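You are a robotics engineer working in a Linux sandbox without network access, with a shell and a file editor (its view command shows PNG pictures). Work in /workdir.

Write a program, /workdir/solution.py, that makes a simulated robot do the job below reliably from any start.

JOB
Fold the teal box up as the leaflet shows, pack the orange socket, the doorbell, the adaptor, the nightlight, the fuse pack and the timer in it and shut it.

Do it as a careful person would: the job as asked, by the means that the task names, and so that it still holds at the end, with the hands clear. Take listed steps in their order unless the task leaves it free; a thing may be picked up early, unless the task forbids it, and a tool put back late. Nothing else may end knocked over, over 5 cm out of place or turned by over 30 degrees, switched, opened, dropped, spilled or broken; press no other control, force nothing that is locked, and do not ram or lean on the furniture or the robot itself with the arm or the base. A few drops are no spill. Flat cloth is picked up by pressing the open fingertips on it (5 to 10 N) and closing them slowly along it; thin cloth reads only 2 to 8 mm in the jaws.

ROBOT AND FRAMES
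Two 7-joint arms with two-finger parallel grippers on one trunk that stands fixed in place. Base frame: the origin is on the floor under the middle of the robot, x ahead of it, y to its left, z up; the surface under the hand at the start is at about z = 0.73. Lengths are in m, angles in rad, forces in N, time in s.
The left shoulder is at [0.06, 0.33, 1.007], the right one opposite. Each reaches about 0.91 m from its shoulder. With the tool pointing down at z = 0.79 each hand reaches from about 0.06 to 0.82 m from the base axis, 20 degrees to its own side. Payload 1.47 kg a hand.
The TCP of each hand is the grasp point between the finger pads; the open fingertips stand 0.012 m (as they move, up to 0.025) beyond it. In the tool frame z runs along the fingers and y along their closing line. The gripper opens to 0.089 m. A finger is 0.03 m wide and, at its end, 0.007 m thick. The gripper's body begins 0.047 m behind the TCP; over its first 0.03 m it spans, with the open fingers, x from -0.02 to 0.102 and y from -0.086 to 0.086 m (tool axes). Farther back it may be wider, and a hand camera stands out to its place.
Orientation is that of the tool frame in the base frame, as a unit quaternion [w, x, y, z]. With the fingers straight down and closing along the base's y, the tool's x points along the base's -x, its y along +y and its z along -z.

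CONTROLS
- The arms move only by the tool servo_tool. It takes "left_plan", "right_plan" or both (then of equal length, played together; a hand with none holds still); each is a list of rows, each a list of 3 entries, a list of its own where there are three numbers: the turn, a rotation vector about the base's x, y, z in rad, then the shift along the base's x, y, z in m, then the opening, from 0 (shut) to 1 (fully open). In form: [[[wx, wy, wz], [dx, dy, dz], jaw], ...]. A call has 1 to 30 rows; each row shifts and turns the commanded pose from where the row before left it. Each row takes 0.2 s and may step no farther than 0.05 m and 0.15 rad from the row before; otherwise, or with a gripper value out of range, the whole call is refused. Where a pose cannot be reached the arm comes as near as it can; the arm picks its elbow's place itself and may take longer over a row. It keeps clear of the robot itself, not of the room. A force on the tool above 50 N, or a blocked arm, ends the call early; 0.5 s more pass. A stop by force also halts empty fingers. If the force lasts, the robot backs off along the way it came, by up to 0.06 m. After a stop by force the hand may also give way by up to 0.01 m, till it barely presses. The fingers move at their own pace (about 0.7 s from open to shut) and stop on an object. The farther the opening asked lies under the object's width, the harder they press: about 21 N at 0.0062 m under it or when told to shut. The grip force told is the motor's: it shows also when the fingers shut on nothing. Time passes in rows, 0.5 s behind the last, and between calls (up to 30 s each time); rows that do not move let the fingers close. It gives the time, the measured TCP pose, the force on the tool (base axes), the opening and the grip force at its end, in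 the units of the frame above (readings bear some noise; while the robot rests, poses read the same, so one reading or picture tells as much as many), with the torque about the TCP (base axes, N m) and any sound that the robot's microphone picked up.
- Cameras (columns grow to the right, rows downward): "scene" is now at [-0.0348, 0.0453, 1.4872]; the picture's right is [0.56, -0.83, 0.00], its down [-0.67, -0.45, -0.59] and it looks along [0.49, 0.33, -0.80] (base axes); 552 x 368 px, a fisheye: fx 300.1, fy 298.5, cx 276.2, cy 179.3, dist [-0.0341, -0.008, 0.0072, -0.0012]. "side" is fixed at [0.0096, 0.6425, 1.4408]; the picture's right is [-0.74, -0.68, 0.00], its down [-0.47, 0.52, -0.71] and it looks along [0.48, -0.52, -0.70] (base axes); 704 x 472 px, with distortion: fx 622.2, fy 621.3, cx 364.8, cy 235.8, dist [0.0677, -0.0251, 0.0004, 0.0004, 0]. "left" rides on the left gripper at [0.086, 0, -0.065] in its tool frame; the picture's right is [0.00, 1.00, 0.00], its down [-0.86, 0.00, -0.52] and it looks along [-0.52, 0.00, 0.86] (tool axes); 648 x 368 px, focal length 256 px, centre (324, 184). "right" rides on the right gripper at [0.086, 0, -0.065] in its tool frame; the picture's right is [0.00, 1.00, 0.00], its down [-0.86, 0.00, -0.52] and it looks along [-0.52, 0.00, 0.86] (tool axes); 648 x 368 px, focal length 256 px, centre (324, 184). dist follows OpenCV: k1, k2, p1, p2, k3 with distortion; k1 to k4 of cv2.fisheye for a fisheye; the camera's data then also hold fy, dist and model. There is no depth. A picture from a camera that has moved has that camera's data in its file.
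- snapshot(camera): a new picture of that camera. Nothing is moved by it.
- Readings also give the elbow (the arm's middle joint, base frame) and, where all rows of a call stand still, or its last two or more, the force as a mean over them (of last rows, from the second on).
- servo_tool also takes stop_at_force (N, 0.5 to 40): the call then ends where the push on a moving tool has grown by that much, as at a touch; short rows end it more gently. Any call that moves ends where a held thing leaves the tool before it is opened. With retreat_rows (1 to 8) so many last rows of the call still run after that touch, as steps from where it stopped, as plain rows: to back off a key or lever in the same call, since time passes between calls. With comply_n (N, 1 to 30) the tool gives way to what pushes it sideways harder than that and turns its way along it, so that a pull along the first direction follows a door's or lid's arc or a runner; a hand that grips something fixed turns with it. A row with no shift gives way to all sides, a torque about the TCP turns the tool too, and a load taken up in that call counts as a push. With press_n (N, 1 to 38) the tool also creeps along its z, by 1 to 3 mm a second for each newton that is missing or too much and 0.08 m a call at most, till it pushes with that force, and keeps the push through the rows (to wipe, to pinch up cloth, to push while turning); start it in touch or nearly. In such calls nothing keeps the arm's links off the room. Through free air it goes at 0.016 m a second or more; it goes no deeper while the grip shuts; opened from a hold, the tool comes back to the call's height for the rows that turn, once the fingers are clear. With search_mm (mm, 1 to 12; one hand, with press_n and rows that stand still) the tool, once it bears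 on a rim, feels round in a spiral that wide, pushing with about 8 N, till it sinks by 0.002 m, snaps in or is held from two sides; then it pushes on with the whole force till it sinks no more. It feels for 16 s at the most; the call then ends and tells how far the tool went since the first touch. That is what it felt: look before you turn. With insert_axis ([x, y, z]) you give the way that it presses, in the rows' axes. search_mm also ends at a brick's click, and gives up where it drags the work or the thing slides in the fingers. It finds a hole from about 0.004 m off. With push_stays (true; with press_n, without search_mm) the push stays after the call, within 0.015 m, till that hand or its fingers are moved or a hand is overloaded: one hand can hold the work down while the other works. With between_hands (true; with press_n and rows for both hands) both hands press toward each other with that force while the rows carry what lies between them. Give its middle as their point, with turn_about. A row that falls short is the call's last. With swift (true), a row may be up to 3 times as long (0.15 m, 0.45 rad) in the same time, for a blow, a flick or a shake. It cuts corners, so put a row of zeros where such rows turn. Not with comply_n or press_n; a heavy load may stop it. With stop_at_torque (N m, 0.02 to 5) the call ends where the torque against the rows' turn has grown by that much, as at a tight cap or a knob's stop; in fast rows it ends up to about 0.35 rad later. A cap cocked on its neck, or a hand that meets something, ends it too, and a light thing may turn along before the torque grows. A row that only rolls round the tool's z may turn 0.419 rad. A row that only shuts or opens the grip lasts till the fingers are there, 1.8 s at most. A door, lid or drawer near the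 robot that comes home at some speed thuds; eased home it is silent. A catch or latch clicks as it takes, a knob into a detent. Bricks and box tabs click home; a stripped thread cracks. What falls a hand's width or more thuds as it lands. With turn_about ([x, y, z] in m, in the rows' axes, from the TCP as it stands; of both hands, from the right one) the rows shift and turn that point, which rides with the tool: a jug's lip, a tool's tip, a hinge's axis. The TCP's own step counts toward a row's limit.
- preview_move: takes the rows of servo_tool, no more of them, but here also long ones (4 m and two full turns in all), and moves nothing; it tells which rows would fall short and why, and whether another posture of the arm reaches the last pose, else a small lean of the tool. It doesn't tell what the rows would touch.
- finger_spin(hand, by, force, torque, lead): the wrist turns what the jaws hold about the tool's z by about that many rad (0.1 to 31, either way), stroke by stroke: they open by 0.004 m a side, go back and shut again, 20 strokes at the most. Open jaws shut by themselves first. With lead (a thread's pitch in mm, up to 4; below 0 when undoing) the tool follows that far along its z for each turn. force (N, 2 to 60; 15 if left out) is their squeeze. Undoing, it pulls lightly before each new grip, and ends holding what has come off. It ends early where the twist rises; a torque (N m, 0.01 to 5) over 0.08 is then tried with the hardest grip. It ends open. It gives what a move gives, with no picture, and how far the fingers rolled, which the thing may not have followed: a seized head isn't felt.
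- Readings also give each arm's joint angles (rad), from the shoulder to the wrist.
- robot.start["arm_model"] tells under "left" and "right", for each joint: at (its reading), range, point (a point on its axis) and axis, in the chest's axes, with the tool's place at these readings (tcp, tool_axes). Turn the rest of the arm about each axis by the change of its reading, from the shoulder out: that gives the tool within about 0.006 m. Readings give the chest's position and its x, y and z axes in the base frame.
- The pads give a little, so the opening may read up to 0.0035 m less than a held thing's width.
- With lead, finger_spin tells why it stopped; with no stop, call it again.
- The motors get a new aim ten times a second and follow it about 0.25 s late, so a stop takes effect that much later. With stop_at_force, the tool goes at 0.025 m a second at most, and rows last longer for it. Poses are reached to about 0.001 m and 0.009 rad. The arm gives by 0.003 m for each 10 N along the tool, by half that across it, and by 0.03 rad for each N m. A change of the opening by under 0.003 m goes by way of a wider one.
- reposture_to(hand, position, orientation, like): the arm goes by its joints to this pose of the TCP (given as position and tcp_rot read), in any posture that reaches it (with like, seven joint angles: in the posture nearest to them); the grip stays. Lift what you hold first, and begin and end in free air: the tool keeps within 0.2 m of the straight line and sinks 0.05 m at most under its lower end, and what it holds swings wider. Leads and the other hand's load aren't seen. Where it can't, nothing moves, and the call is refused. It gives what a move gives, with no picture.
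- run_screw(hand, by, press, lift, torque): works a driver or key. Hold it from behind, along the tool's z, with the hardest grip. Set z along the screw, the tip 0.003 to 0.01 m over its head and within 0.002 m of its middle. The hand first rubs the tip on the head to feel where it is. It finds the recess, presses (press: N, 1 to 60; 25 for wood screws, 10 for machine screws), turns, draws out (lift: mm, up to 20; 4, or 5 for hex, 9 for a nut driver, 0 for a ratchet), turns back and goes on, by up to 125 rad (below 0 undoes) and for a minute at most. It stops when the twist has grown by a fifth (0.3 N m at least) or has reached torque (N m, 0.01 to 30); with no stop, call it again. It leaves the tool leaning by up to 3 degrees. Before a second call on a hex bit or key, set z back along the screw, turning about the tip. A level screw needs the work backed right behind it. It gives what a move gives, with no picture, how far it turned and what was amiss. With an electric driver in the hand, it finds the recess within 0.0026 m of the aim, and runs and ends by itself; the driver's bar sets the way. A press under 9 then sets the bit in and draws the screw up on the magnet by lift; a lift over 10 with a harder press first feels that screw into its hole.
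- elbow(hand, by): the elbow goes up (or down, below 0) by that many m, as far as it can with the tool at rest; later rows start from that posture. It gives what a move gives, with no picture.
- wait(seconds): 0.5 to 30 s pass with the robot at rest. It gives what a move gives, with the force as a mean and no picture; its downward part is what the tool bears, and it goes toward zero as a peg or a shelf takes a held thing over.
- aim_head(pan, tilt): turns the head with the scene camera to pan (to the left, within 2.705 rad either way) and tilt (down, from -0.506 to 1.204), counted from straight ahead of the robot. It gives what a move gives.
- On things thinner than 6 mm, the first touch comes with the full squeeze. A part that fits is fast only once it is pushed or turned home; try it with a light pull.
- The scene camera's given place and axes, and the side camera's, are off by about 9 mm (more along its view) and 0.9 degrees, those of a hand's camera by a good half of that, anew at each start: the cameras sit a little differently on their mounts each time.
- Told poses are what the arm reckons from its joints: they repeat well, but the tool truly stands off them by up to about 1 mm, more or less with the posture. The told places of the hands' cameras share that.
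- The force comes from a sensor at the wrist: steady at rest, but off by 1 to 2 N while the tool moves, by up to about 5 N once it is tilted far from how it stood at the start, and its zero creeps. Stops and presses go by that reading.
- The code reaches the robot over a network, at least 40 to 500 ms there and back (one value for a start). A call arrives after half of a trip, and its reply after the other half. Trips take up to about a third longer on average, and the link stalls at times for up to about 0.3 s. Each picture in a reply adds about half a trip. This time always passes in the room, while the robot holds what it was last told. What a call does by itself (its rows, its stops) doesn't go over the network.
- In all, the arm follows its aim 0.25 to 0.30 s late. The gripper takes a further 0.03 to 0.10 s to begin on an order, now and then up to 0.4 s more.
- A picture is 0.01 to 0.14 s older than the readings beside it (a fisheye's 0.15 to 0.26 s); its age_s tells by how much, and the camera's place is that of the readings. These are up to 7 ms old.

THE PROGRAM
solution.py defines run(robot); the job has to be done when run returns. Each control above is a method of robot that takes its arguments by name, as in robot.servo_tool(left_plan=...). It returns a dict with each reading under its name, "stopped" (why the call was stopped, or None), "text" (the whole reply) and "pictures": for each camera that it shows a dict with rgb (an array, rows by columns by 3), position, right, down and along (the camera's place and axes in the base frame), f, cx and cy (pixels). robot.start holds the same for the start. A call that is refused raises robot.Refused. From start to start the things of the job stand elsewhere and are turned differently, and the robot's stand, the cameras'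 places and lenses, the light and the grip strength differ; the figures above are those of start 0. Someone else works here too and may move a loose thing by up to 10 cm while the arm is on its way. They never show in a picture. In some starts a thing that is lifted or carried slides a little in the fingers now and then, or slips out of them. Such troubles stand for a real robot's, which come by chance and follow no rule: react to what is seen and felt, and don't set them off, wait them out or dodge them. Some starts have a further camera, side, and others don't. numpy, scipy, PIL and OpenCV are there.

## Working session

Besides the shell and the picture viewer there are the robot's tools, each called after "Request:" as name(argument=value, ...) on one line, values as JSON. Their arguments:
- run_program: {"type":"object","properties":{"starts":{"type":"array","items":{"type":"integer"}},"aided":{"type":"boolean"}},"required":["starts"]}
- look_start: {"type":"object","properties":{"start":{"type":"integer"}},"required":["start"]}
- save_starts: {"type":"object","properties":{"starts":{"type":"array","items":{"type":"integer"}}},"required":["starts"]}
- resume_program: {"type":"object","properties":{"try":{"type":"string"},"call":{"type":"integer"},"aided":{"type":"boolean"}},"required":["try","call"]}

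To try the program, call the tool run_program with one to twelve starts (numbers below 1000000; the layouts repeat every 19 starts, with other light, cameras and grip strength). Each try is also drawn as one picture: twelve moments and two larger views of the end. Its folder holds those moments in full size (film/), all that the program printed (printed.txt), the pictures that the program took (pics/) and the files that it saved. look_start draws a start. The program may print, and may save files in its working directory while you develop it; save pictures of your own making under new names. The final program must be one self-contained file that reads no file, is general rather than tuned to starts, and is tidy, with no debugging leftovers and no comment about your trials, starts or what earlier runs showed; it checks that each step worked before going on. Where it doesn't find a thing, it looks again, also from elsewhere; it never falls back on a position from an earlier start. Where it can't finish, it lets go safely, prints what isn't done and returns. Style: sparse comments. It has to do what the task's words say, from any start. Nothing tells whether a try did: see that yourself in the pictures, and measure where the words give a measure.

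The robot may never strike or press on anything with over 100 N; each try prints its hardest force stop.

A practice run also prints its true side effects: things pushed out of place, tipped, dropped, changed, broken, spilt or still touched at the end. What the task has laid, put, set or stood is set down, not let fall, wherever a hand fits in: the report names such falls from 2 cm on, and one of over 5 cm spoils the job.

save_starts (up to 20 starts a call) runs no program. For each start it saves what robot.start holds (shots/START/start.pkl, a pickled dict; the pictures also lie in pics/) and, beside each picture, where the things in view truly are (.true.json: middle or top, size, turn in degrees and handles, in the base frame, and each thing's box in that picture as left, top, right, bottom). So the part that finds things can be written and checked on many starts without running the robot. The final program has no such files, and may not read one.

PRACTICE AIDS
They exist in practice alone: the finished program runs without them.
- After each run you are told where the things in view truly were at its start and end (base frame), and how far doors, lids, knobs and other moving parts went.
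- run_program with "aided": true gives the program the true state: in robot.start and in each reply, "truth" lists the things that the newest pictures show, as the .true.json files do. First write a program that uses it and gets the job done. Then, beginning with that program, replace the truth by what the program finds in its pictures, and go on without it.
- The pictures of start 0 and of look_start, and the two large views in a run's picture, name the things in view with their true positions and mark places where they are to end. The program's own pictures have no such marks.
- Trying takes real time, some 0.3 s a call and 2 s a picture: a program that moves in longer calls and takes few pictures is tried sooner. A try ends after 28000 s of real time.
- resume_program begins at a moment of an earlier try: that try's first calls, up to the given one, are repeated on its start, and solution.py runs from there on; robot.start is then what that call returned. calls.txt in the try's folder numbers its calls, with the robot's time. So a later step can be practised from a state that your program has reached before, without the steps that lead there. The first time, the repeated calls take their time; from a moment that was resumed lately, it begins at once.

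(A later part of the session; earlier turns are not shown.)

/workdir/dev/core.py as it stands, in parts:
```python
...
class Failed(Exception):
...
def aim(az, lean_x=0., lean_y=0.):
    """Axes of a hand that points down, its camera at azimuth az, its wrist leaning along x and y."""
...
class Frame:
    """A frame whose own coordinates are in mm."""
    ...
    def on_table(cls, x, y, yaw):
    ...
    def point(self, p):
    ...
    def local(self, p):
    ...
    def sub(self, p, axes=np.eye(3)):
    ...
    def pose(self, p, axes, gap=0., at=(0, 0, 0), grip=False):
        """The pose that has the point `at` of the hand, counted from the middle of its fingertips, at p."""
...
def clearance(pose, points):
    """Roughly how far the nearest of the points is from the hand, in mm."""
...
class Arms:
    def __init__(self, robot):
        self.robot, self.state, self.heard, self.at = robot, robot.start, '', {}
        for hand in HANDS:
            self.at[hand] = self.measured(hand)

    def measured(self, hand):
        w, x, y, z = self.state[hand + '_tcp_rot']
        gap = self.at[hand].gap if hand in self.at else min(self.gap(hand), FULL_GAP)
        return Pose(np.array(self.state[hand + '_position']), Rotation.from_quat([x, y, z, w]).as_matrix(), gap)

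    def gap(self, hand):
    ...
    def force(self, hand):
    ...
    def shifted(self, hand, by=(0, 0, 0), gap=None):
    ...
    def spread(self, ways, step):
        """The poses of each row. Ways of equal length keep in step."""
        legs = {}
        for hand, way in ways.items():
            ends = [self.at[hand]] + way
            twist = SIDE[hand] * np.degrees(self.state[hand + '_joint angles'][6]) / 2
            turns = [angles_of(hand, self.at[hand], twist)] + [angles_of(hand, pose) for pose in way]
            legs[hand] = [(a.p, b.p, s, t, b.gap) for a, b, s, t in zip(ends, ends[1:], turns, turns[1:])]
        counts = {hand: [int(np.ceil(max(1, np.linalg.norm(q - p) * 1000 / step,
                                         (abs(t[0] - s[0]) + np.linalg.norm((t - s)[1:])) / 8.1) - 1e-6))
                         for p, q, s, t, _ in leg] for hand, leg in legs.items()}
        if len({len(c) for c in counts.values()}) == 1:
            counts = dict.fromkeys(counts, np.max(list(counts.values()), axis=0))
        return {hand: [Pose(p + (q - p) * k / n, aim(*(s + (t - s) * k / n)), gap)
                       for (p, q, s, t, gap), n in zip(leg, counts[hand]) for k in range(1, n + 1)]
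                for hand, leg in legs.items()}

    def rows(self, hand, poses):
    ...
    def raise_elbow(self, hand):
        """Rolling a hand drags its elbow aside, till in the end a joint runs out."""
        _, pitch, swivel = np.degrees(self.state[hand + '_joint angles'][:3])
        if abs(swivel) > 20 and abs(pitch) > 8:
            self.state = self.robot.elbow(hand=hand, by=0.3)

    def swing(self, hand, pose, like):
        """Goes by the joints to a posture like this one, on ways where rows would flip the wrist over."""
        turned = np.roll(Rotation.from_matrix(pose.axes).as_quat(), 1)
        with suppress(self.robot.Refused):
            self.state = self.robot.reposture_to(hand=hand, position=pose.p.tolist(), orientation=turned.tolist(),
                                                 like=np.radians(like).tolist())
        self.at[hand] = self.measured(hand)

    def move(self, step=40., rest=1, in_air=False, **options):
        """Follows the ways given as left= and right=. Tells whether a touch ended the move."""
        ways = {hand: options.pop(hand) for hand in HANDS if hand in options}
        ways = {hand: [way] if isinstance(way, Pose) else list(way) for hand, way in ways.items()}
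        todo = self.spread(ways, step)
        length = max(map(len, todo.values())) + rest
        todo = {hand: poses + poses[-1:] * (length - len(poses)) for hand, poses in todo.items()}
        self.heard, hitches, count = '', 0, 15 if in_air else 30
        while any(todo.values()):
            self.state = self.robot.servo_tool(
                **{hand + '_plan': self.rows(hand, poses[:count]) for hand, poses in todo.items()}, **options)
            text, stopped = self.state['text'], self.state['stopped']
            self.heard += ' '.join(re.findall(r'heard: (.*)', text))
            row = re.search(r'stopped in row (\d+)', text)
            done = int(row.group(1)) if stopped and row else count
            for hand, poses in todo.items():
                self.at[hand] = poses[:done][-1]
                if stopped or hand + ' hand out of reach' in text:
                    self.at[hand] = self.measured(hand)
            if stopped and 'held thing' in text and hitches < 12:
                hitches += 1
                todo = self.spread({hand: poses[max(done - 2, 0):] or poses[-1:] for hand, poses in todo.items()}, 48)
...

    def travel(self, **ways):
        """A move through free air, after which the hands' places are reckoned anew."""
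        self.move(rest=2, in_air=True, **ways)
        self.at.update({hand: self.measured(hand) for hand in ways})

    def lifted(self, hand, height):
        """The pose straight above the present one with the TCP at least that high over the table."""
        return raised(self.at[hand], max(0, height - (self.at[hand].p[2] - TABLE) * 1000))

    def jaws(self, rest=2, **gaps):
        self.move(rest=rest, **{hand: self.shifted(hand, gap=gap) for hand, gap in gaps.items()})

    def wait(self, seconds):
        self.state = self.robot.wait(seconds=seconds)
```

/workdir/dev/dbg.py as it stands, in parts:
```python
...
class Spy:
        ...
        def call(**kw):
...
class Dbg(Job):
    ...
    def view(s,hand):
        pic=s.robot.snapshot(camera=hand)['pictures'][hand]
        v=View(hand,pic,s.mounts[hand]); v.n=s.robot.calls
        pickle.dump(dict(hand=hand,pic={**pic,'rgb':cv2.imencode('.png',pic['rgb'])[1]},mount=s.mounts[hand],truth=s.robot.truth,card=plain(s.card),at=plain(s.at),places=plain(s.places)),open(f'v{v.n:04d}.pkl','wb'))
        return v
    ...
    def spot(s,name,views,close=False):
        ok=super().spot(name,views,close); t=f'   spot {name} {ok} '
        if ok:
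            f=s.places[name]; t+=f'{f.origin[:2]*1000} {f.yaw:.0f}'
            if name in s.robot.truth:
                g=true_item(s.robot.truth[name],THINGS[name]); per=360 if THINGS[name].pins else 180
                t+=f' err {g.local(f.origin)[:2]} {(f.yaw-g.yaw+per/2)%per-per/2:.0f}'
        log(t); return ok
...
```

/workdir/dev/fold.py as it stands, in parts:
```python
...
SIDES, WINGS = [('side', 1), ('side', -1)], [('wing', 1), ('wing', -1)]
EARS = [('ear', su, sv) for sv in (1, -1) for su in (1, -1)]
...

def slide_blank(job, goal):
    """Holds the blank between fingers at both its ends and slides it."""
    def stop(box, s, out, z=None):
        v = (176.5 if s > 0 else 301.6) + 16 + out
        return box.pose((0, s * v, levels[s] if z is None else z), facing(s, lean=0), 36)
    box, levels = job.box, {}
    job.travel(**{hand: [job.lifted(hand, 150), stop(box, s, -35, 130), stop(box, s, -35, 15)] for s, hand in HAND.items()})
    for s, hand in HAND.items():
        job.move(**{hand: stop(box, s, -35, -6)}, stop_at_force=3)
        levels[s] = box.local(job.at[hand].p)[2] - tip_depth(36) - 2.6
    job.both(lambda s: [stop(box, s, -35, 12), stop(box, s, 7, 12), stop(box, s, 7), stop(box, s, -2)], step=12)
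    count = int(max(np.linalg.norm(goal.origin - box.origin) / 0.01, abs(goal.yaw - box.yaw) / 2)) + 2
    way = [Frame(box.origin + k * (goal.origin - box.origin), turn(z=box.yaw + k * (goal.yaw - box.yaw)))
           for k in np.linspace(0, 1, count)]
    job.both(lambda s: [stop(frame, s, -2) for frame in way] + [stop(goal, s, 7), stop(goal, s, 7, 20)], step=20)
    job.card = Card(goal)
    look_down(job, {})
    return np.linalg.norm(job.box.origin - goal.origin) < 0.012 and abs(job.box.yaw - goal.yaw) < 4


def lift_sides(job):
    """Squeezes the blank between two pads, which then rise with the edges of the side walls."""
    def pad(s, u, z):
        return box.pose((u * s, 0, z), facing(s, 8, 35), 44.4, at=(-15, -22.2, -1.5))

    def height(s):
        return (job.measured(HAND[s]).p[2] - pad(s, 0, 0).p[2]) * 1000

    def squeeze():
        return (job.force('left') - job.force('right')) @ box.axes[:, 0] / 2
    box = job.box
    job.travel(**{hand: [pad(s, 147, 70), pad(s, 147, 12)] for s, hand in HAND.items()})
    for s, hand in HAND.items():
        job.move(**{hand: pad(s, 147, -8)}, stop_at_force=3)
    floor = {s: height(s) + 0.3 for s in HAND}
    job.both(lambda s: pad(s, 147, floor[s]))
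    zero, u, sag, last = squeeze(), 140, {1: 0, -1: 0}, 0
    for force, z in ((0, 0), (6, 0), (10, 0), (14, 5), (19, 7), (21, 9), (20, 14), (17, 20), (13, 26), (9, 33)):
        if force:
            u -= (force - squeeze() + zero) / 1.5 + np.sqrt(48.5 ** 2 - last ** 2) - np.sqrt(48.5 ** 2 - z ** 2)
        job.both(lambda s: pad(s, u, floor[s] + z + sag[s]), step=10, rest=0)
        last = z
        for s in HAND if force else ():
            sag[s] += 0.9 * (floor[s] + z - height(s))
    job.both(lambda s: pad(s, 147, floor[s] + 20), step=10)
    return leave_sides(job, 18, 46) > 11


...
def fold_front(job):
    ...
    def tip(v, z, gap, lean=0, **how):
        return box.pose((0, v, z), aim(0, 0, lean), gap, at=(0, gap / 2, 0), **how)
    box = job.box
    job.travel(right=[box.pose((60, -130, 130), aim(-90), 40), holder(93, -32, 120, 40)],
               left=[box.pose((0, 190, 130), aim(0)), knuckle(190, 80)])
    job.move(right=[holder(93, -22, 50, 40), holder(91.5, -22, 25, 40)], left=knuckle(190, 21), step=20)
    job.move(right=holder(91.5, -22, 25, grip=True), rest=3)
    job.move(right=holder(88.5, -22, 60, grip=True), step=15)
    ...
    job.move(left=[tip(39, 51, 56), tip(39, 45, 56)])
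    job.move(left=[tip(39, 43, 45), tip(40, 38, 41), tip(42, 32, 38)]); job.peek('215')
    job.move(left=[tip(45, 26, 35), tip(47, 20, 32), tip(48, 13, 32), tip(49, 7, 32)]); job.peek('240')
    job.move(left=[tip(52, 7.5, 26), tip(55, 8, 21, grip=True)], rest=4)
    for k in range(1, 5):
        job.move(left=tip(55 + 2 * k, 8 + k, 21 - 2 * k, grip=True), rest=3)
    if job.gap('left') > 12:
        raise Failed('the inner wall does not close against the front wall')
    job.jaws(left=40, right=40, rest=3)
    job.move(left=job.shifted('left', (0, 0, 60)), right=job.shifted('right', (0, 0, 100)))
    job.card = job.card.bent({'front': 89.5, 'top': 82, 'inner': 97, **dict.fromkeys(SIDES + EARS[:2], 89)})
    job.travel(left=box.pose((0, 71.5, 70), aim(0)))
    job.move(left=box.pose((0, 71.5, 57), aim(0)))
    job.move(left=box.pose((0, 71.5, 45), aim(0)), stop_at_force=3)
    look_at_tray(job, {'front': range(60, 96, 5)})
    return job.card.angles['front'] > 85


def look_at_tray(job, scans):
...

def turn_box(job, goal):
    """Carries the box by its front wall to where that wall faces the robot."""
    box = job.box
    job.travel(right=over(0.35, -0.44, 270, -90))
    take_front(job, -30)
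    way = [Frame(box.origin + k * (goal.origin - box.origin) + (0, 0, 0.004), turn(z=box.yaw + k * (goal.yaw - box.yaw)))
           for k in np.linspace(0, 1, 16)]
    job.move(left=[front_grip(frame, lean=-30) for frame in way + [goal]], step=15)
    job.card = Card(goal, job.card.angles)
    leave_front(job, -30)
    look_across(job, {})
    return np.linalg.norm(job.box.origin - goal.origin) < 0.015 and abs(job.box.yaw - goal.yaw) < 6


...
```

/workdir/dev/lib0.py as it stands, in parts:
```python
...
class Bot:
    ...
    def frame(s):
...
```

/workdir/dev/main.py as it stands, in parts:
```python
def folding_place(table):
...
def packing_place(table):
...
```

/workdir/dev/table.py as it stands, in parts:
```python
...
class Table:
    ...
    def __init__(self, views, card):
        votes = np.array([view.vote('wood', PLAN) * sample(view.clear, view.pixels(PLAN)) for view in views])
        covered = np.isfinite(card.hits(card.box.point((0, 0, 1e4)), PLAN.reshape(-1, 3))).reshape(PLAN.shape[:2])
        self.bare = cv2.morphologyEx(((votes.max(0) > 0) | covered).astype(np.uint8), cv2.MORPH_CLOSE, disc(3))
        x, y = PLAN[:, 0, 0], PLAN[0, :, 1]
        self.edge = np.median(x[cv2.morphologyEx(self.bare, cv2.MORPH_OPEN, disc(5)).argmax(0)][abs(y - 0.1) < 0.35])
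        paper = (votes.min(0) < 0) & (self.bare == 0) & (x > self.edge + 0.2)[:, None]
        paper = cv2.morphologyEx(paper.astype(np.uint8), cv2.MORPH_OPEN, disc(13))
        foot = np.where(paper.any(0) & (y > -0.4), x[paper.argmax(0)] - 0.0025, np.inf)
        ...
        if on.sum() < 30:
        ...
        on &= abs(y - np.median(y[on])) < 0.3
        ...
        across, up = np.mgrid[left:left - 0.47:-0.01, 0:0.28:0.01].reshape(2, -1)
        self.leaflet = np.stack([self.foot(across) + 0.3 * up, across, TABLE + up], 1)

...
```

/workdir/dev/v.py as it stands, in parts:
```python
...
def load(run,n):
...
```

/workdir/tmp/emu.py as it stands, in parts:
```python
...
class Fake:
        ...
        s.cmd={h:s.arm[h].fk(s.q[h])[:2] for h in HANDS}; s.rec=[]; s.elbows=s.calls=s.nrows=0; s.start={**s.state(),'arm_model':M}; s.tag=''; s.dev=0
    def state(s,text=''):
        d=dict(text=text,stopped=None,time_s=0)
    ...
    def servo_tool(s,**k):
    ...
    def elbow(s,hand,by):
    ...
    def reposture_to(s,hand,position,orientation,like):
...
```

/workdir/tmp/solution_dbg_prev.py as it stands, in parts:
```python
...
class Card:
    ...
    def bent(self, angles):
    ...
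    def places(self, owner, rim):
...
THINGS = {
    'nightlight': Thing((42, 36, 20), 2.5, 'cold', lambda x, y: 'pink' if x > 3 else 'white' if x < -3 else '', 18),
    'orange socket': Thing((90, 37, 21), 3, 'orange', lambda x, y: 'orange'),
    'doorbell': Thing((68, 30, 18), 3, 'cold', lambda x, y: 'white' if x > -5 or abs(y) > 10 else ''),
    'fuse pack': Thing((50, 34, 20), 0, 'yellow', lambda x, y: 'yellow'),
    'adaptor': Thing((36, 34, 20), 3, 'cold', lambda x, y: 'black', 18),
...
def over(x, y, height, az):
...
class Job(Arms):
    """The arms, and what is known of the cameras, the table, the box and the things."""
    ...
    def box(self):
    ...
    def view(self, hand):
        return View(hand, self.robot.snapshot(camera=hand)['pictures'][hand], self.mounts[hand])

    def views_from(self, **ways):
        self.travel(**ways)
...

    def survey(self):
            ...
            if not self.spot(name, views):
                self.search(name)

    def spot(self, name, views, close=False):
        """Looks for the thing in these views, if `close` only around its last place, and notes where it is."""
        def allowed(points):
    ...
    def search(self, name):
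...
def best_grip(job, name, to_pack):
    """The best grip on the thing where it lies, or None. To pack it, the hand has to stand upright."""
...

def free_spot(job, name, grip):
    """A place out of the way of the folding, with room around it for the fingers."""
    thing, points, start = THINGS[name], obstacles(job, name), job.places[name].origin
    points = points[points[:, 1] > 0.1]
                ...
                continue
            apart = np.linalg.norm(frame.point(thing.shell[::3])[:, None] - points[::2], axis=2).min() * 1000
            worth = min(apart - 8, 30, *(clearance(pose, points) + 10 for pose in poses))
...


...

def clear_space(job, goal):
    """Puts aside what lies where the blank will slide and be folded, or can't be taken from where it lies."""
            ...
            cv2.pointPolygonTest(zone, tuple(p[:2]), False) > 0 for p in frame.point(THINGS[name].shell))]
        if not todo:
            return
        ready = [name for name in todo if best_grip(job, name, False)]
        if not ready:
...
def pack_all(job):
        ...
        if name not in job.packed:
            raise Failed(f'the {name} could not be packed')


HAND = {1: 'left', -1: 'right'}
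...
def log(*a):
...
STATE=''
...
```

Request:
resume_program(try="043_start25", call=186, aided=true)

```text
start 25: the program ran to its end; ended at 391 s after 14 calls; force stops 0; side effects: pk box roll is still touched; picture: runs/047_start25/film.png
truly, at the start (base frame, m): teal box middle [0.382, -0.167, 0.731], turned 179.0 degrees; orange socket middle [0.26, 0.193, 0.74], turned -70.0 degrees; teal box inside top [0.382, -0.169, 0.733], turned 179.0 degrees; doorbell middle [0.545, 0.189, 0.74], turned 46.0 degrees; adaptor middle [0.508, 0.034, 0.74], turned 57.0 degrees; nightlight middle [0.356, 0.257, 0.74], turned 153.0 degrees; fuse pack middle [0.456, 0.155, 0.74], turned -68.0 degrees; timer middle [0.368, 0.155, 0.74], turned 133.0 degrees; teal box left front ear middle [0.501, -0.07, 0.731], turned to -0.0 degrees (shut 90.0, open 0.0); teal box front wall middle [0.385, -0.068, 0.731], turned to -0.0 degrees (shut 90.0, open 0.0); teal box wall top middle [0.386, -0.041, 0.731], turned to -0.0 degrees (shut 90.0, open 0.0); teal box left side middle [0.498, -0.17, 0.731], turned to 0.0 degrees (shut 90.0, open 0.0); teal box inner wall middle [0.386, -0.013, 0.731], turned to -0.0 degrees (shut 90.0, open 0.0); box leaflet middle [0.714, -0.131, 0.863], turned -105.0 degrees; teal box left back ear middle [0.496, -0.268, 0.731], turned to 0.0 degrees (shut 90.0, open 0.0); teal box back wall middle [0.38, -0.266, 0.731], turned to -0.0 degrees (shut 90.0, open 0.0)
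truly, at the end (base frame, m): teal box middle [0.448, -0.003, 0.731], turned -178.0 degrees; orange socket middle [0.309, 0.334, 0.74], turned 45.0 degrees; teal box inside top [0.448, -0.005, 0.733], turned -178.0 degrees; doorbell middle [0.549, 0.276, 0.74], turned 90.0 degrees; adaptor middle [0.632, 0.276, 0.74], turned 90.0 degrees; nightlight middle [0.378, 0.276, 0.74], turned 90.0 degrees; fuse pack middle [0.474, 0.277, 0.74], turned -180.0 degrees; timer middle [0.423, 0.365, 0.74], turned 90.0 degrees; teal box wall top middle [0.446, 0.068, 0.782], turned to 70.0 degrees (shut 90.0, open 0.0); teal box inner wall middle [0.446, 0.064, 0.759], turned to 108.0 degrees (shut 90.0, open 0.0); teal box front wall middle [0.446, 0.071, 0.756], turned to 89.7 degrees (shut 90.0, open 0.0); teal box left front ear middle [0.509, 0.07, 0.757], turned to 89.6 degrees (shut 90.0, open 0.0); teal box right front ear middle [0.383, 0.066, 0.757], turned to 89.6 degrees (shut 90.0, open 0.0); teal box left side middle [0.54, 0.0, 0.756], turned to 88.3 degrees (shut 90.0, open 0.0); teal box right side middle [0.356, -0.006, 0.756], turned to 88.3 degrees (shut 90.0, open 0.0); teal box left back ear middle [0.515, -0.07, 0.757], turned to 93.6 degrees (shut 90.0, open 0.0)
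truly, parts that move: teal box left front ear turns from 90 (shut) to 0 (open) degrees: -0 at the start, -2.3 to 147.2 on the way, 89.6 at the end; teal box front wall turns from 90 (shut) to 0 (open) degrees: -0 at the start, -0 to 90.6 on the way, 89.7 at the end; teal box wall top turns from 90 (shut) to 0 (open) degrees: -0 at the start, -0 to 97.1 on the way, 70 at the end; teal box left side turns from 90 (shut) to 0 (open) degrees: 0 at the start, 0 to 136.2 on the way, 88.3 at the end; teal box inner wall turns from 90 (shut) to 0 (open) degrees: -0 at the start, -0 to 109.7 on the way, 108 at the end; teal box left back ear turns from 90 (shut) to 0 (open) degrees: 0 at the start, -2.4 to 156.8 on the way, 93.6 at the end; teal box back wall turns from 90 (shut) to 0 (open) degrees: -0 at the start, -0.4 to 0.4 on the way, -0.3 at the end; teal box right side turns from 90 (shut) to 0 (open) degrees: 0 at the start, 0 to 136.6 on the way, 88.3 at the end
0  [0.4439 0.0713 0.8088] [0.  0.1 0.1] [('wall top', 69.8), ('inner wall', 108.4), ('front wall', 89.8)]
6  [0.4442 0.0711 0.8086] [-0.8  0.9  1.9] [('wall top', 69.9), ('inner wall', 108.3), ('front wall', 89.8)]
10  [0.4453 0.0702 0.8086] [0.1 0.8 2.1] [('wall top', 69.9), ('inner wall', 108.2), ('front wall', 89.7)]
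16  [0.446  0.0691 0.8085] [-0.4  1.1  2.6] [('wall top', 70.0), ('inner wall', 108.0), ('front wall', 89.7)]
```

```bash
cd /workdir && cat dev/core.py > solution.py; cat >> solution.py <<'E'
def run(robot):
    np.set_printoptions(precision=1,suppress=True)
    a=Arms(robot); a.at['left']=a.at['left']._replace(gap=0); box=Frame.on_table(.448,-.003,2)
    def show(tag):
        T={t['name']:t for t in robot.snapshot(camera='left').get('truth',[])}; T.update({t['name']:t for t in robot.snapshot(camera='right').get('truth',[])})
        print(tag,a.heard,box.local(a.measured('left').p),a.force('left'),round(a.gap('left'),1),[(k[9:],round(t['now'],1)) for k,t in T.items() if 'now' in t and 'wall' in k])
    P=lambda z,gap,v=69.8: box.pose((0,v,z),aim(0),9)._replace(gap=gap)
    a.move(left=[a.shifted('left',(0,0,8),gap=30)]*4); a.move(left=P(14,30),step=15); show('open')
    a.move(left=[P(14,20),P(14,12),P(14,0)],rest=4); show('pinch')
    for z in (12,10,8,6):
        a.move(left=P(z,0),rest=2); show(z)
    a.jaws(left=30); show('open')
E
```

```text
(no output)
```

Request:
resume_program(try="043_start25", call=186, aided=true)

```text
start 25: the program ran to its end; ended at 397 s after 22 calls; force stops 0; side effects: none; picture: runs/048_start25/film.png
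truly, at the start (base frame, m): teal box middle [0.382, -0.167, 0.731], turned 179.0 degrees; orange socket middle [0.26, 0.193, 0.74], turned -70.0 degrees; teal box inside top [0.382, -0.169, 0.733], turned 179.0 degrees; doorbell middle [0.545, 0.189, 0.74], turned 46.0 degrees; adaptor middle [0.508, 0.034, 0.74], turned 57.0 degrees; nightlight middle [0.356, 0.257, 0.74], turned 153.0 degrees; fuse pack middle [0.456, 0.155, 0.74], turned -68.0 degrees; timer middle [0.368, 0.155, 0.74], turned 133.0 degrees; teal box left front ear middle [0.501, -0.07, 0.731], turned to -0.0 degrees (shut 90.0, open 0.0); teal box front wall middle [0.385, -0.068, 0.731], turned to -0.0 degrees (shut 90.0, open 0.0); teal box wall top middle [0.386, -0.041, 0.731], turned to -0.0 degrees (shut 90.0, open 0.0); teal box left side middle [0.498, -0.17, 0.731], turned to 0.0 degrees (shut 90.0, open 0.0); teal box inner wall middle [0.386, -0.013, 0.731], turned to -0.0 degrees (shut 90.0, open 0.0); box leaflet middle [0.714, -0.131, 0.863], turned -105.0 degrees; teal box left back ear middle [0.496, -0.268, 0.731], turned to 0.0 degrees (shut 90.0, open 0.0); teal box back wall middle [0.38, -0.266, 0.731], turned to -0.0 degrees (shut 90.0, open 0.0)
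truly, at the end (base frame, m): teal box middle [0.447, -0.003, 0.732], turned -178.0 degrees; orange socket middle [0.309, 0.334, 0.74], turned 45.0 degrees; teal box inside top [0.447, -0.005, 0.733], turned -178.0 degrees; doorbell middle [0.549, 0.276, 0.74], turned 90.0 degrees; adaptor middle [0.632, 0.276, 0.74], turned 90.0 degrees; nightlight middle [0.378, 0.276, 0.74], turned 90.0 degrees; fuse pack middle [0.474, 0.277, 0.74], turned -180.0 degrees; timer middle [0.423, 0.365, 0.74], turned 90.0 degrees; teal box inner wall middle [0.445, 0.064, 0.758], turned to 105.7 degrees (shut 90.0, open 0.0); teal box front wall middle [0.444, 0.071, 0.756], turned to 89.7 degrees (shut 90.0, open 0.0); teal box wall top middle [0.445, 0.068, 0.782], turned to 73.1 degrees (shut 90.0, open 0.0); teal box left front ear middle [0.507, 0.07, 0.756], turned to 89.6 degrees (shut 90.0, open 0.0); teal box left side middle [0.538, 0.0, 0.756], turned to 89.9 degrees (shut 90.0, open 0.0); teal box right side middle [0.355, -0.006, 0.756], turned to 88.5 degrees (shut 90.0, open 0.0); teal box left back ear middle [0.513, -0.07, 0.756], turned to 93.5 degrees (shut 90.0, open 0.0); teal box right back ear middle [0.384, -0.072, 0.757], turned to 97.8 degrees (shut 90.0, open 0.0)
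truly, parts that move: teal box left front ear turns from 90 (shut) to 0 (open) degrees: -0 at the start, -0 to 89.6 on the way, 89.6 at the end; teal box front wall turns from 90 (shut) to 0 (open) degrees: -0 at the start, -0 to 90 on the way, 89.7 at the end; teal box wall top turns from 90 (shut) to 0 (open) degrees: -0 at the start, -0 to 73.1 on the way, 73.1 at the end; teal box left side turns from 90 (shut) to 0 (open) degrees: 0 at the start, 0 to 90.3 on the way, 89.9 at the end; teal box inner wall turns from 90 (shut) to 0 (open) degrees: -0 at the start, -0 to 109.7 on the way, 105.7 at the end; teal box left back ear turns from 90 (shut) to 0 (open) degrees: 0 at the start, 0 to 93.6 on the way, 93.5 at the end; teal box back wall turns from 90 (shut) to 0 (open) degrees: -0 at the start, -0 to -0 on the way, -0 at the end; teal box right side turns from 90 (shut) to 0 (open) degrees: 88.4 at the start, 88.3 to 88.5 on the way, 88.5 at the end
open  [-0.1 70.6 38.3] [-0.3  0.2  0. ] 29.9 [('inner wall', 108.4), ('front wall', 89.8), ('wall top', 69.8)]
pinch  [-0.1 70.6 38.3] [-0.3  0.   0.2] 9.4 [('inner wall', 109.7), ('front wall', 90.0), ('wall top', 70.4)]
12  [ 0.5 70.3 38.5] [-1.5  0.9  7.8] 9.4 [('inner wall', 109.6), ('front wall', 90.0), ('wall top', 70.5)]
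10  [ 0.7 70.1 38.4] [-3.1  2.2  9. ] 9.4 [('inner wall', 109.4), ('front wall', 90.0), ('wall top', 70.7)]
8  [ 0.8 70.1 38.4] [-3.   1.9 11.5] 9.4 [('inner wall', 109.2), ('front wall', 89.9), ('wall top', 71.0)]
6  [ 0.8 70.  38.3] [-4.9  3.6 17.2] 9.4 [('inner wall', 108.6), ('front wall', 90.0), ('wall top', 71.5)]
open  [ 0.7 70.1 38.4] [-0.3 -0.2  0.1] 30.2 [('inner wall', 105.7), ('front wall', 89.7), ('wall top', 73.1)]
```

```bash
cd /workdir && cat dev/core.py > solution.py; cat >> solution.py <<'E'
def run(robot):
    np.set_printoptions(precision=1,suppress=True)
    a=Arms(robot); a.at['left']=a.at['left']._replace(gap=0); box=Frame.on_table(.448,-.003,2)
    def show(tag):
        T={t['name']:t for t in robot.snapshot(camera='left').get('truth',[])}; T.update({t['name']:t for t in robot.snapshot(camera='right').get('truth',[])})
        print(tag,a.heard,box.local(a.measured('left').p),a.force('left'),round(a.gap('left'),1),[round(T['teal box '+k]['now'],1) for k in ('front wall','wall top','inner wall')])
    P=lambda z,gap,v=69.8: box.pose((0,v,z),aim(0),9)._replace(gap=gap)
    for k in range(3):
        a.move(left=a.shifted('left',(0,0,-2.5)),rest=2); show('press')
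    a.move(left=[a.shifted('left',(0,0,16))]); a.jaws(left=30); a.move(left=P(20,30),step=15); show('open')
    a.move(left=[P(20,20),P(20,12),P(20,7.5)],rest=4); show('pinch')
    for z in (17,14,11,8,5):
        a.move(left=P(z,7.5),rest=2); show(z)
    a.jaws(left=30); show('open')
    a.move(left=P(65,30)); a.jaws(left=0); a.move(left=P(45,0,71.5),stop_at_force=8); show('top')
E
```

```text
(no output)
```

Request:
resume_program(try="043_start25", call=186, aided=true)

```text
start 25: the program ran to its end; ended at 408 s after 40 calls; force stops 0; side effects: pk box roll is still touched; picture: runs/049_start25/film.png
truly, at the start (base frame, m): teal box middle [0.382, -0.167, 0.731], turned 179.0 degrees; orange socket middle [0.26, 0.193, 0.74], turned -70.0 degrees; teal box inside top [0.382, -0.169, 0.733], turned 179.0 degrees; doorbell middle [0.545, 0.189, 0.74], turned 46.0 degrees; adaptor middle [0.508, 0.034, 0.74], turned 57.0 degrees; nightlight middle [0.356, 0.257, 0.74], turned 153.0 degrees; fuse pack middle [0.456, 0.155, 0.74], turned -68.0 degrees; timer middle [0.368, 0.155, 0.74], turned 133.0 degrees; teal box left front ear middle [0.501, -0.07, 0.731], turned to -0.0 degrees (shut 90.0, open 0.0); teal box front wall middle [0.385, -0.068, 0.731], turned to -0.0 degrees (shut 90.0, open 0.0); teal box wall top middle [0.386, -0.041, 0.731], turned to -0.0 degrees (shut 90.0, open 0.0); teal box left side middle [0.498, -0.17, 0.731], turned to 0.0 degrees (shut 90.0, open 0.0); teal box inner wall middle [0.386, -0.013, 0.731], turned to -0.0 degrees (shut 90.0, open 0.0); box leaflet middle [0.714, -0.131, 0.863], turned -105.0 degrees; teal box left back ear middle [0.496, -0.268, 0.731], turned to 0.0 degrees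 (shut 90.0, open 0.0); teal box back wall middle [0.38, -0.266, 0.731], turned to -0.0 degrees (shut 90.0, open 0.0)
truly, at the end (base frame, m): teal box middle [0.447, -0.004, 0.732], turned -178.0 degrees; orange socket middle [0.309, 0.334, 0.74], turned 45.0 degrees; teal box inside top [0.447, -0.005, 0.733], turned -178.0 degrees; doorbell middle [0.549, 0.276, 0.74], turned 90.0 degrees; adaptor middle [0.632, 0.276, 0.74], turned 90.0 degrees; nightlight middle [0.378, 0.276, 0.74], turned 90.0 degrees; fuse pack middle [0.474, 0.277, 0.74], turned -180.0 degrees; timer middle [0.423, 0.365, 0.74], turned 90.0 degrees; teal box wall top middle [0.445, 0.067, 0.781], turned to 80.2 degrees (shut 90.0, open 0.0); teal box inner wall middle [0.445, 0.064, 0.758], turned to 98.8 degrees (shut 90.0, open 0.0); teal box front wall middle [0.444, 0.071, 0.756], turned to 89.5 degrees (shut 90.0, open 0.0); teal box left front ear middle [0.507, 0.069, 0.756], turned to 89.6 degrees (shut 90.0, open 0.0); teal box left side middle [0.538, -0.001, 0.756], turned to 89.9 degrees (shut 90.0, open 0.0); teal box right side middle [0.355, -0.007, 0.756], turned to 88.8 degrees (shut 90.0, open 0.0); teal box left back ear middle [0.513, -0.07, 0.756], turned to 93.6 degrees (shut 90.0, open 0.0); teal box right back ear middle [0.384, -0.073, 0.757], turned to 97.9 degrees (shut 90.0, open 0.0)
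truly, parts that move: teal box left front ear turns from 90 (shut) to 0 (open) degrees: -0 at the start, -0 to 89.6 on the way, 89.6 at the end; teal box front wall turns from 90 (shut) to 0 (open) degrees: -0 at the start, -0 to 90 on the way, 89.5 at the end; teal box wall top turns from 90 (shut) to 0 (open) degrees: -0 at the start, -0 to 80.2 on the way, 80.2 at the end; teal box left side turns from 90 (shut) to 0 (open) degrees: 0 at the start, 0 to 90.3 on the way, 89.9 at the end; teal box inner wall turns from 90 (shut) to 0 (open) degrees: -0 at the start, -0 to 109.2 on the way, 98.8 at the end; teal box left back ear turns from 90 (shut) to 0 (open) degrees: 0 at the start, 0 to 93.6 on the way, 93.6 at the end; teal box back wall turns from 90 (shut) to 0 (open) degrees: -0 at the start, -0 to -0 on the way, -0 at the end; teal box right side turns from 90 (shut) to 0 (open) degrees: 88.4 at the start, 88.3 to 88.8 on the way, 88.8 at the end
press  [-1.5 74.6 78.3] [-1.3 -0.1  4.7] 0.0 [89.8, 69.8, 108.4]
press  [-1.6 74.5 77.9] [-2.5  0.9  8.2] 0.0 [89.8, 69.9, 108.3]
press  [-1.6 74.4 77.6] [-5.1  2.4 14.3] 0.0 [89.8, 70.0, 108.1]
open  [ 0.3 70.6 44.2] [-0.2  0.3  0.1] 29.9 [89.7, 70.0, 108.1]
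pinch  [ 0.3 70.8 44.2] [-0.2  0.4  0. ] 10.1 [89.9, 69.5, 109.0]
17  [ 0.6 70.5 44.2] [-2.4  1.6  6.7] 10.1 [89.9, 69.4, 109.2]
14  [ 0.6 70.5 44.1] [-3.6  3.9 12.7] 10.1 [89.9, 69.4, 109.2]
11 click, click [ 0.7 70.1 42.4] [-4.3  4.1 14.3] 9.7 [90.0, 79.8, 100.6]
8  [ 1.8 70.1 40. ] [-4.   3.1 14.4] 9.7 [90.0, 79.8, 100.6]
5  [ 2.2 70.1 37.3] [-2.4  3.1 14.6] 9.7 [89.9, 79.8, 100.6]
open  [ 2.2 70.1 37.2] [0.  0.1 0. ] 29.5 [89.5, 79.7, 99.3]
top  [ 0.9 70.6 77.8] [0.2 0.3 1.5] 0.0 [89.5, 80.2, 98.8]
```

```bash
cd /workdir; cat > tmp/t16.py <<'E'
import glob,re,pickle,sys,numpy as np
for d in sorted(glob.glob(f'/workdir/runs/{sys.argv[1]}_start*')):
    tags=[(int(m[1]),m[2]) for m in re.finditer(r'^\[(\d+) \d+\] (\w+)',open(d+'/log.txt').read(),re.M)]
    last={}; out=[]
    for f in sorted(glob.glob(d+'/v*.pkl')):
        n=int(f[-8:-4]); T=pickle.load(open(f,'rb'))['truth']
        for k,t in T.items():
            if k.startswith('teal box '): continue
            p=np.array(t['centre'][:2])
            if k in last and np.linalg.norm(p-last[k][1])>0.008:
                between={g for c,g in tags if last[k][0]<c<=n}
                if not between&{'set_down','slide_blank','turn_box','pack'}: out.append(f'{k[:5]}:{1000*np.linalg.norm(p-last[k][1]):.0f}@{last[k][0]}-{n}{sorted(between)}')
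            if k not in last or np.any(p!=last[k][1]): last[k]=(n,p)
    print(d[-2:],*out)
E
python3 tmp/t16.py 043 | cut -c1-400
```

```text
19 teal :14@65-83['lift_sides', 'look_down']
20
21
23
24
25
27
29
31
32
34
35
```

```bash
cd /workdir && python3 - <<'E'
import json,glob,pickle,numpy as np
for n in (0,6,17,16,13):
    for f in glob.glob(f'shots/{n}/pics/*.true.json'):
        T=json.load(open(f)); T=T if isinstance(T,list) else T.get('things',T)
        t=[t for t in T if 'leaflet' in t['name']]
        if t: break
    s=pickle.load(open(f'tmp/states/{n}.pkl','rb'))['table'][1]
    print(n,{k:v for k,v in t[0].items() if k in('centre','size','yaw')},s['line'].round(3),s['leaflet'][0].round(3))
E
python3 tmp/t15.py 17 | head
```

```text
0 {'centre': [0.658, -0.075, 0.863], 'size': [0.42, 0.193, 0.265], 'yaw': -92.0} [0.045 0.569] [0.576 0.145 0.73 ]
6 {'centre': [0.714, -0.131, 0.863], 'size': [0.42, 0.193, 0.265], 'yaw': -105.0} [0.265 0.652] [0.678 0.1   0.73 ]
fuse pack [524.6 246.1] [550. 275.] [] []
adaptor [480.7 140.1] [460. 275.] [] []
timer [321.5 138.9] [325. 275.] [] []
doorbell [460.3  31.2] [640. 275.] [] []
orange socket [260.8  -8.3] [370. 350.] [] []
nightlight [581.7 -53.2] [715. 275.] [] []
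  File "<stdin>", line 8, in <module>
IndexError: list index out of range
```

View /workdir/shots/6/pics/000_side.png

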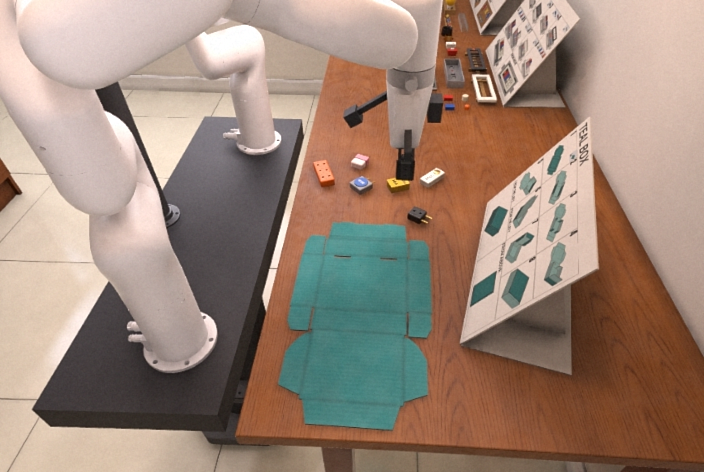

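```bash
cd /workdir && python3 - <<'E'
import sys; sys.path.insert(0,'dev'); from ed import *
# sounds, one place for calls
sub('core',"self.robot, self.state, self.heard, self.at = robot, robot.start, '', {}","self.robot, self.state, self.clicks, self.at = robot, robot.start, 0, {}")
sub('core','''    def measured(self, hand):''','''    def call(self, control, **arguments):
        reply = getattr(self.robot, control)(**arguments)
        self.clicks += ' '.join(re.findall(r'heard: (.*)', reply['text'])).count('click')
        if control != 'snapshot':
            self.state = reply
        return reply

    def measured(self, hand):''')
sub('core',"self.state = self.robot.elbow(hand=hand, by=0.3)","self.call('elbow', hand=hand, by=0.3)")
sub('core','''            self.state = self.robot.reposture_to(hand=hand, position=pose.p.tolist(), orientation=turned.tolist(),
                                                 like=np.radians(like).tolist())''','''            self.call('reposture_to', hand=hand, position=pose.p.tolist(), orientation=turned.tolist(),
                      like=np.radians(like).tolist())''')
sub('core',"self.heard, hitches, count = '', 0, 15","hitches, count = 0, 15")
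sub('core','''            self.state = self.robot.servo_tool(
                **{hand + '_plan': self.rows(hand, poses[:count]) for hand, poses in todo.items()}, **options)
''','''            self.call('servo_tool', **{hand + '_plan': self.rows(hand, poses[:count]) for hand, poses in todo.items()},
                      **options)
''')
sub('core',"            self.heard += ' '.join(re.findall(r'heard: (.*)', text))\n",'')
sub('core',"self.state = self.robot.wait(seconds=seconds)","self.call('wait', seconds=seconds)")
sub('core','''        ways = {hand: [way] if isinstance(way, Pose) else list(way) for hand, way in ways.items()}
        todo''','''        todo''')
sub('core','''        legs = {}
        for hand, way in ways.items():
            ends =''','''        legs = {}
        for hand, way in ways.items():
            way = [way] if isinstance(way, Pose) else list(way)
            ends =''')
sub('work',"self.robot.snapshot(camera=hand)['pictures']","self.call('snapshot', camera=hand)['pictures']")
sub('dbg',"pic=s.robot.snapshot(camera=hand)","pic=s.call('snapshot',camera=hand)")
sub('work','''    def views_from(''','''    def travel(self, **ways):
        """Bends the ways round the leaflet."""
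        def drawn_in(pose):
            while clearance(pose, self.table.leaflet) < 3:
                pose = pose._replace(p=pose.p - (0.004, 0, 0))
            return pose
        if self.table:
            ways = {hand: [drawn_in(pose) for pose in way[:-1]] + way[-1:] for hand, way in self.spread(ways, 36).items()}
        super().travel(**ways)

    def views_from(''')
sub('table','0.3 * up','0.42 * up')
# put aside
between('items','def free_spot','    thing, points, start','''def in_the_way(job, points):
    """Whether any of the points lies where the blank is, or where it will slide and be folded."""
    corners = [job.box.point([(u, v, 0) for u in (-150, 150) for v in (-330, 205)]),
               folding_place(job.table).point([(u, v, 0) for u in (-330, 330) for v in (-400, 225)])]
    zone = cv2.convexHull(np.vstack(corners)[:, :2].astype(np.float32))
    return any(cv2.pointPolygonTest(zone, tuple(p[:2]), False) > 0 for p in points)


def free_spot(job, name, grip):
    """A place out of the way of the folding, with room around it for the fingers."""
''')
sub('items','''            apart = np''','''            if in_the_way(job, frame.point(thing.shell[::3]) - (0, 0.012, 0)):
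                continue
            apart = np''')
between('items','def clear_space','        if not todo','''def clear_space(job):
    """Puts aside what lies in the way, or can't be taken from where it lies."""
    for attempt in range(16):
        todo = [name for name, frame in job.places.items()
                if best_grip(job, name, True) is None or in_the_way(job, frame.point(THINGS[name].shell))]
''')
sub('items','''        if not todo:
            return
''','''        if not todo:
            return True
''')
sub('items','''            raise Failed(f'the {name} could not be packed')
''','''            raise Failed(f'the {name} could not be packed')
    return True
''')
s=open('dev/main.py').read(); i=s.index('STEPS')
open('dev/table.py','a').write(s[:i].rstrip()+'\n')
open('dev/main.py','w').write('''

STEPS = (('look over the table', Job.survey),
         ('clear a space', clear_space),
         ('slide the blank there', slide_blank),
         ('lift the side walls', lift_sides),
         ('fold the side walls up', fold_sides),
         ('fold the ears in', fold_ears),
         ('fold and lock the front wall', fold_front),
         ('fold the back wall up', fold_back),
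         ('fold the wings of the lid', fold_wings),
         ('fold the flap', fold_flap),
         ('turn the box', turn_box),
         ('pack the things', pack_all),
         ('lower the lid', lower_lid),
         ('tuck the flap in', tuck_flap))
''')
sub('work','''                self.search(name)

    def spot''','''                self.search(name)
        return True

    def spot''')
sub('fold','def slide_blank(job, goal):','def slide_blank(job):')
sub('fold','box, levels = job.box, {}','box, goal, levels = job.box, folding_place(job.table), {}')
sub('fold','def turn_box(job, goal):','def turn_box(job):')
sub('fold','''    box = job.box
    job.travel(right=over(0.35''','''    box, goal = job.box, packing_place(job.table)
    job.travel(right=over(0.35''')
# latch
between('fold','    job.jaws(left=40, right=40, rest=3)','    look_at_tray(job, {','''    for squeeze in (7.5, 7, 6):
        if job.clicks < 2:
            job.move(left=[astride(12, 18)] * 3 + [astride(22, 18), astride(22, 13), astride(22, squeeze)], step=8, rest=4)
            job.move(left=astride(8, squeeze), step=2, rest=3)
            job.jaws(left=18)
    job.jaws(left=40, right=40, rest=3)
    job.move(left=job.shifted('left', (0, 0, 60)), right=job.shifted('right', (0, 0, 100)))
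    job.card = job.card.bent({'front': 89.5, 'top': 82, 'inner': 97, **dict.fromkeys(SIDES + EARS[:2], 89)})
''')
sub('fold','''        return box.pose((0, v, z), aim(0, 0, lean), gap, at=(0, gap / 2, 0), **how)
    box = job.box
''','''        return box.pose((0, v, z), aim(0, 0, lean), gap, at=(0, gap / 2, 0), **how)

    def astride(z, gap):
        return tip(65.3, z, 9)._replace(gap=gap)
    box, job.clicks = job.box, 0
''')
sub('dbg','''        ok=super().spot(name,views,close); t=f'   spot {name} {ok} \'''','''        old=s.places.get(name); ok=super().spot(name,views,close); t=f'   spot {name} {ok} '
        if ok and old and np.linalg.norm(old.origin-s.places[name].origin)>.008: t+=f'MOVED {1000*np.linalg.norm(old.origin-s.places[name].origin):.0f} \'''')
E
grep -n "def tip" -A3 dev/fold.py | head; python3 - <<'E'
import os; os.chdir('/workdir'); STATE=''; exec(''.join(open(f'dev/{n}.py').read() for n in 'core see things table work items fold main'.split()))
b=Frame.on_table(0,0,0); p=b.pose((0,63,12),aim(0),13,at=(0,6.5,0)); print(b.local(p.p)); p=b.pose((0,65.3,12),aim(0),9,at=(0,4.5,0)); print(b.local(p.p))
E
```

```text
144:    def tip(v, z, gap, lean=0, **how):
145-        return box.pose((0, v, z), aim(0, 0, lean), gap, at=(0, gap / 2, 0), **how)
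146-
147-    def astride(z, gap):
--
190:def tipped(box, angle):
191-    return box.swung((0, 76, 0), turn(x=-angle))
192-
193-
[ 0.         69.5        36.94761141]
[ 0.        69.8       36.8237175]
```

```bash
cd /workdir && sed -i "s/def state(s,text=''):/def state(s,text=''):/" tmp/emu.py && python3 tmp/emu.py 0 16 17 6 2>&1 | cut -c1-330 && dev/mk trust=0
```

```text
 0 [3 J7r=0@lift_sides:1019] [4 J7r=0@fold_sides:1043 shortr=4@fold_sides:1046] [10 J7l=6@leave_front:1166] [11 J7l=4@pack:935] [12 lfr=-19@lower_lid:1286] e27 c318 r2426 dev0
16 [3 J7r=1@lift_sides:1026] [4 J7r=0@fold_sides:1043] [10 J7l=9@leave_front:1166] [13 j3l=101@tuck_flap:1323] e21 c326 r2436 dev0
17 [3 J7r=10@lift_sides:1017] [4 J7r=2@fold_sides:1043] [10 J7l=9@leave_front:1166] [11 J7l=9@pack:947] [13 j3l=102@tuck_flap:1323] e22 c337 r2508 dev0
 6 [4 J7r=3@fold_sides:1043] [10 J7l=5@leave_front:1166] [11 J7l=9@pack:947] [12 lfr=-23@lower_lid:1285] [13 j3l=102@tuck_flap:1323] e16 c336 r2509 dev0
```

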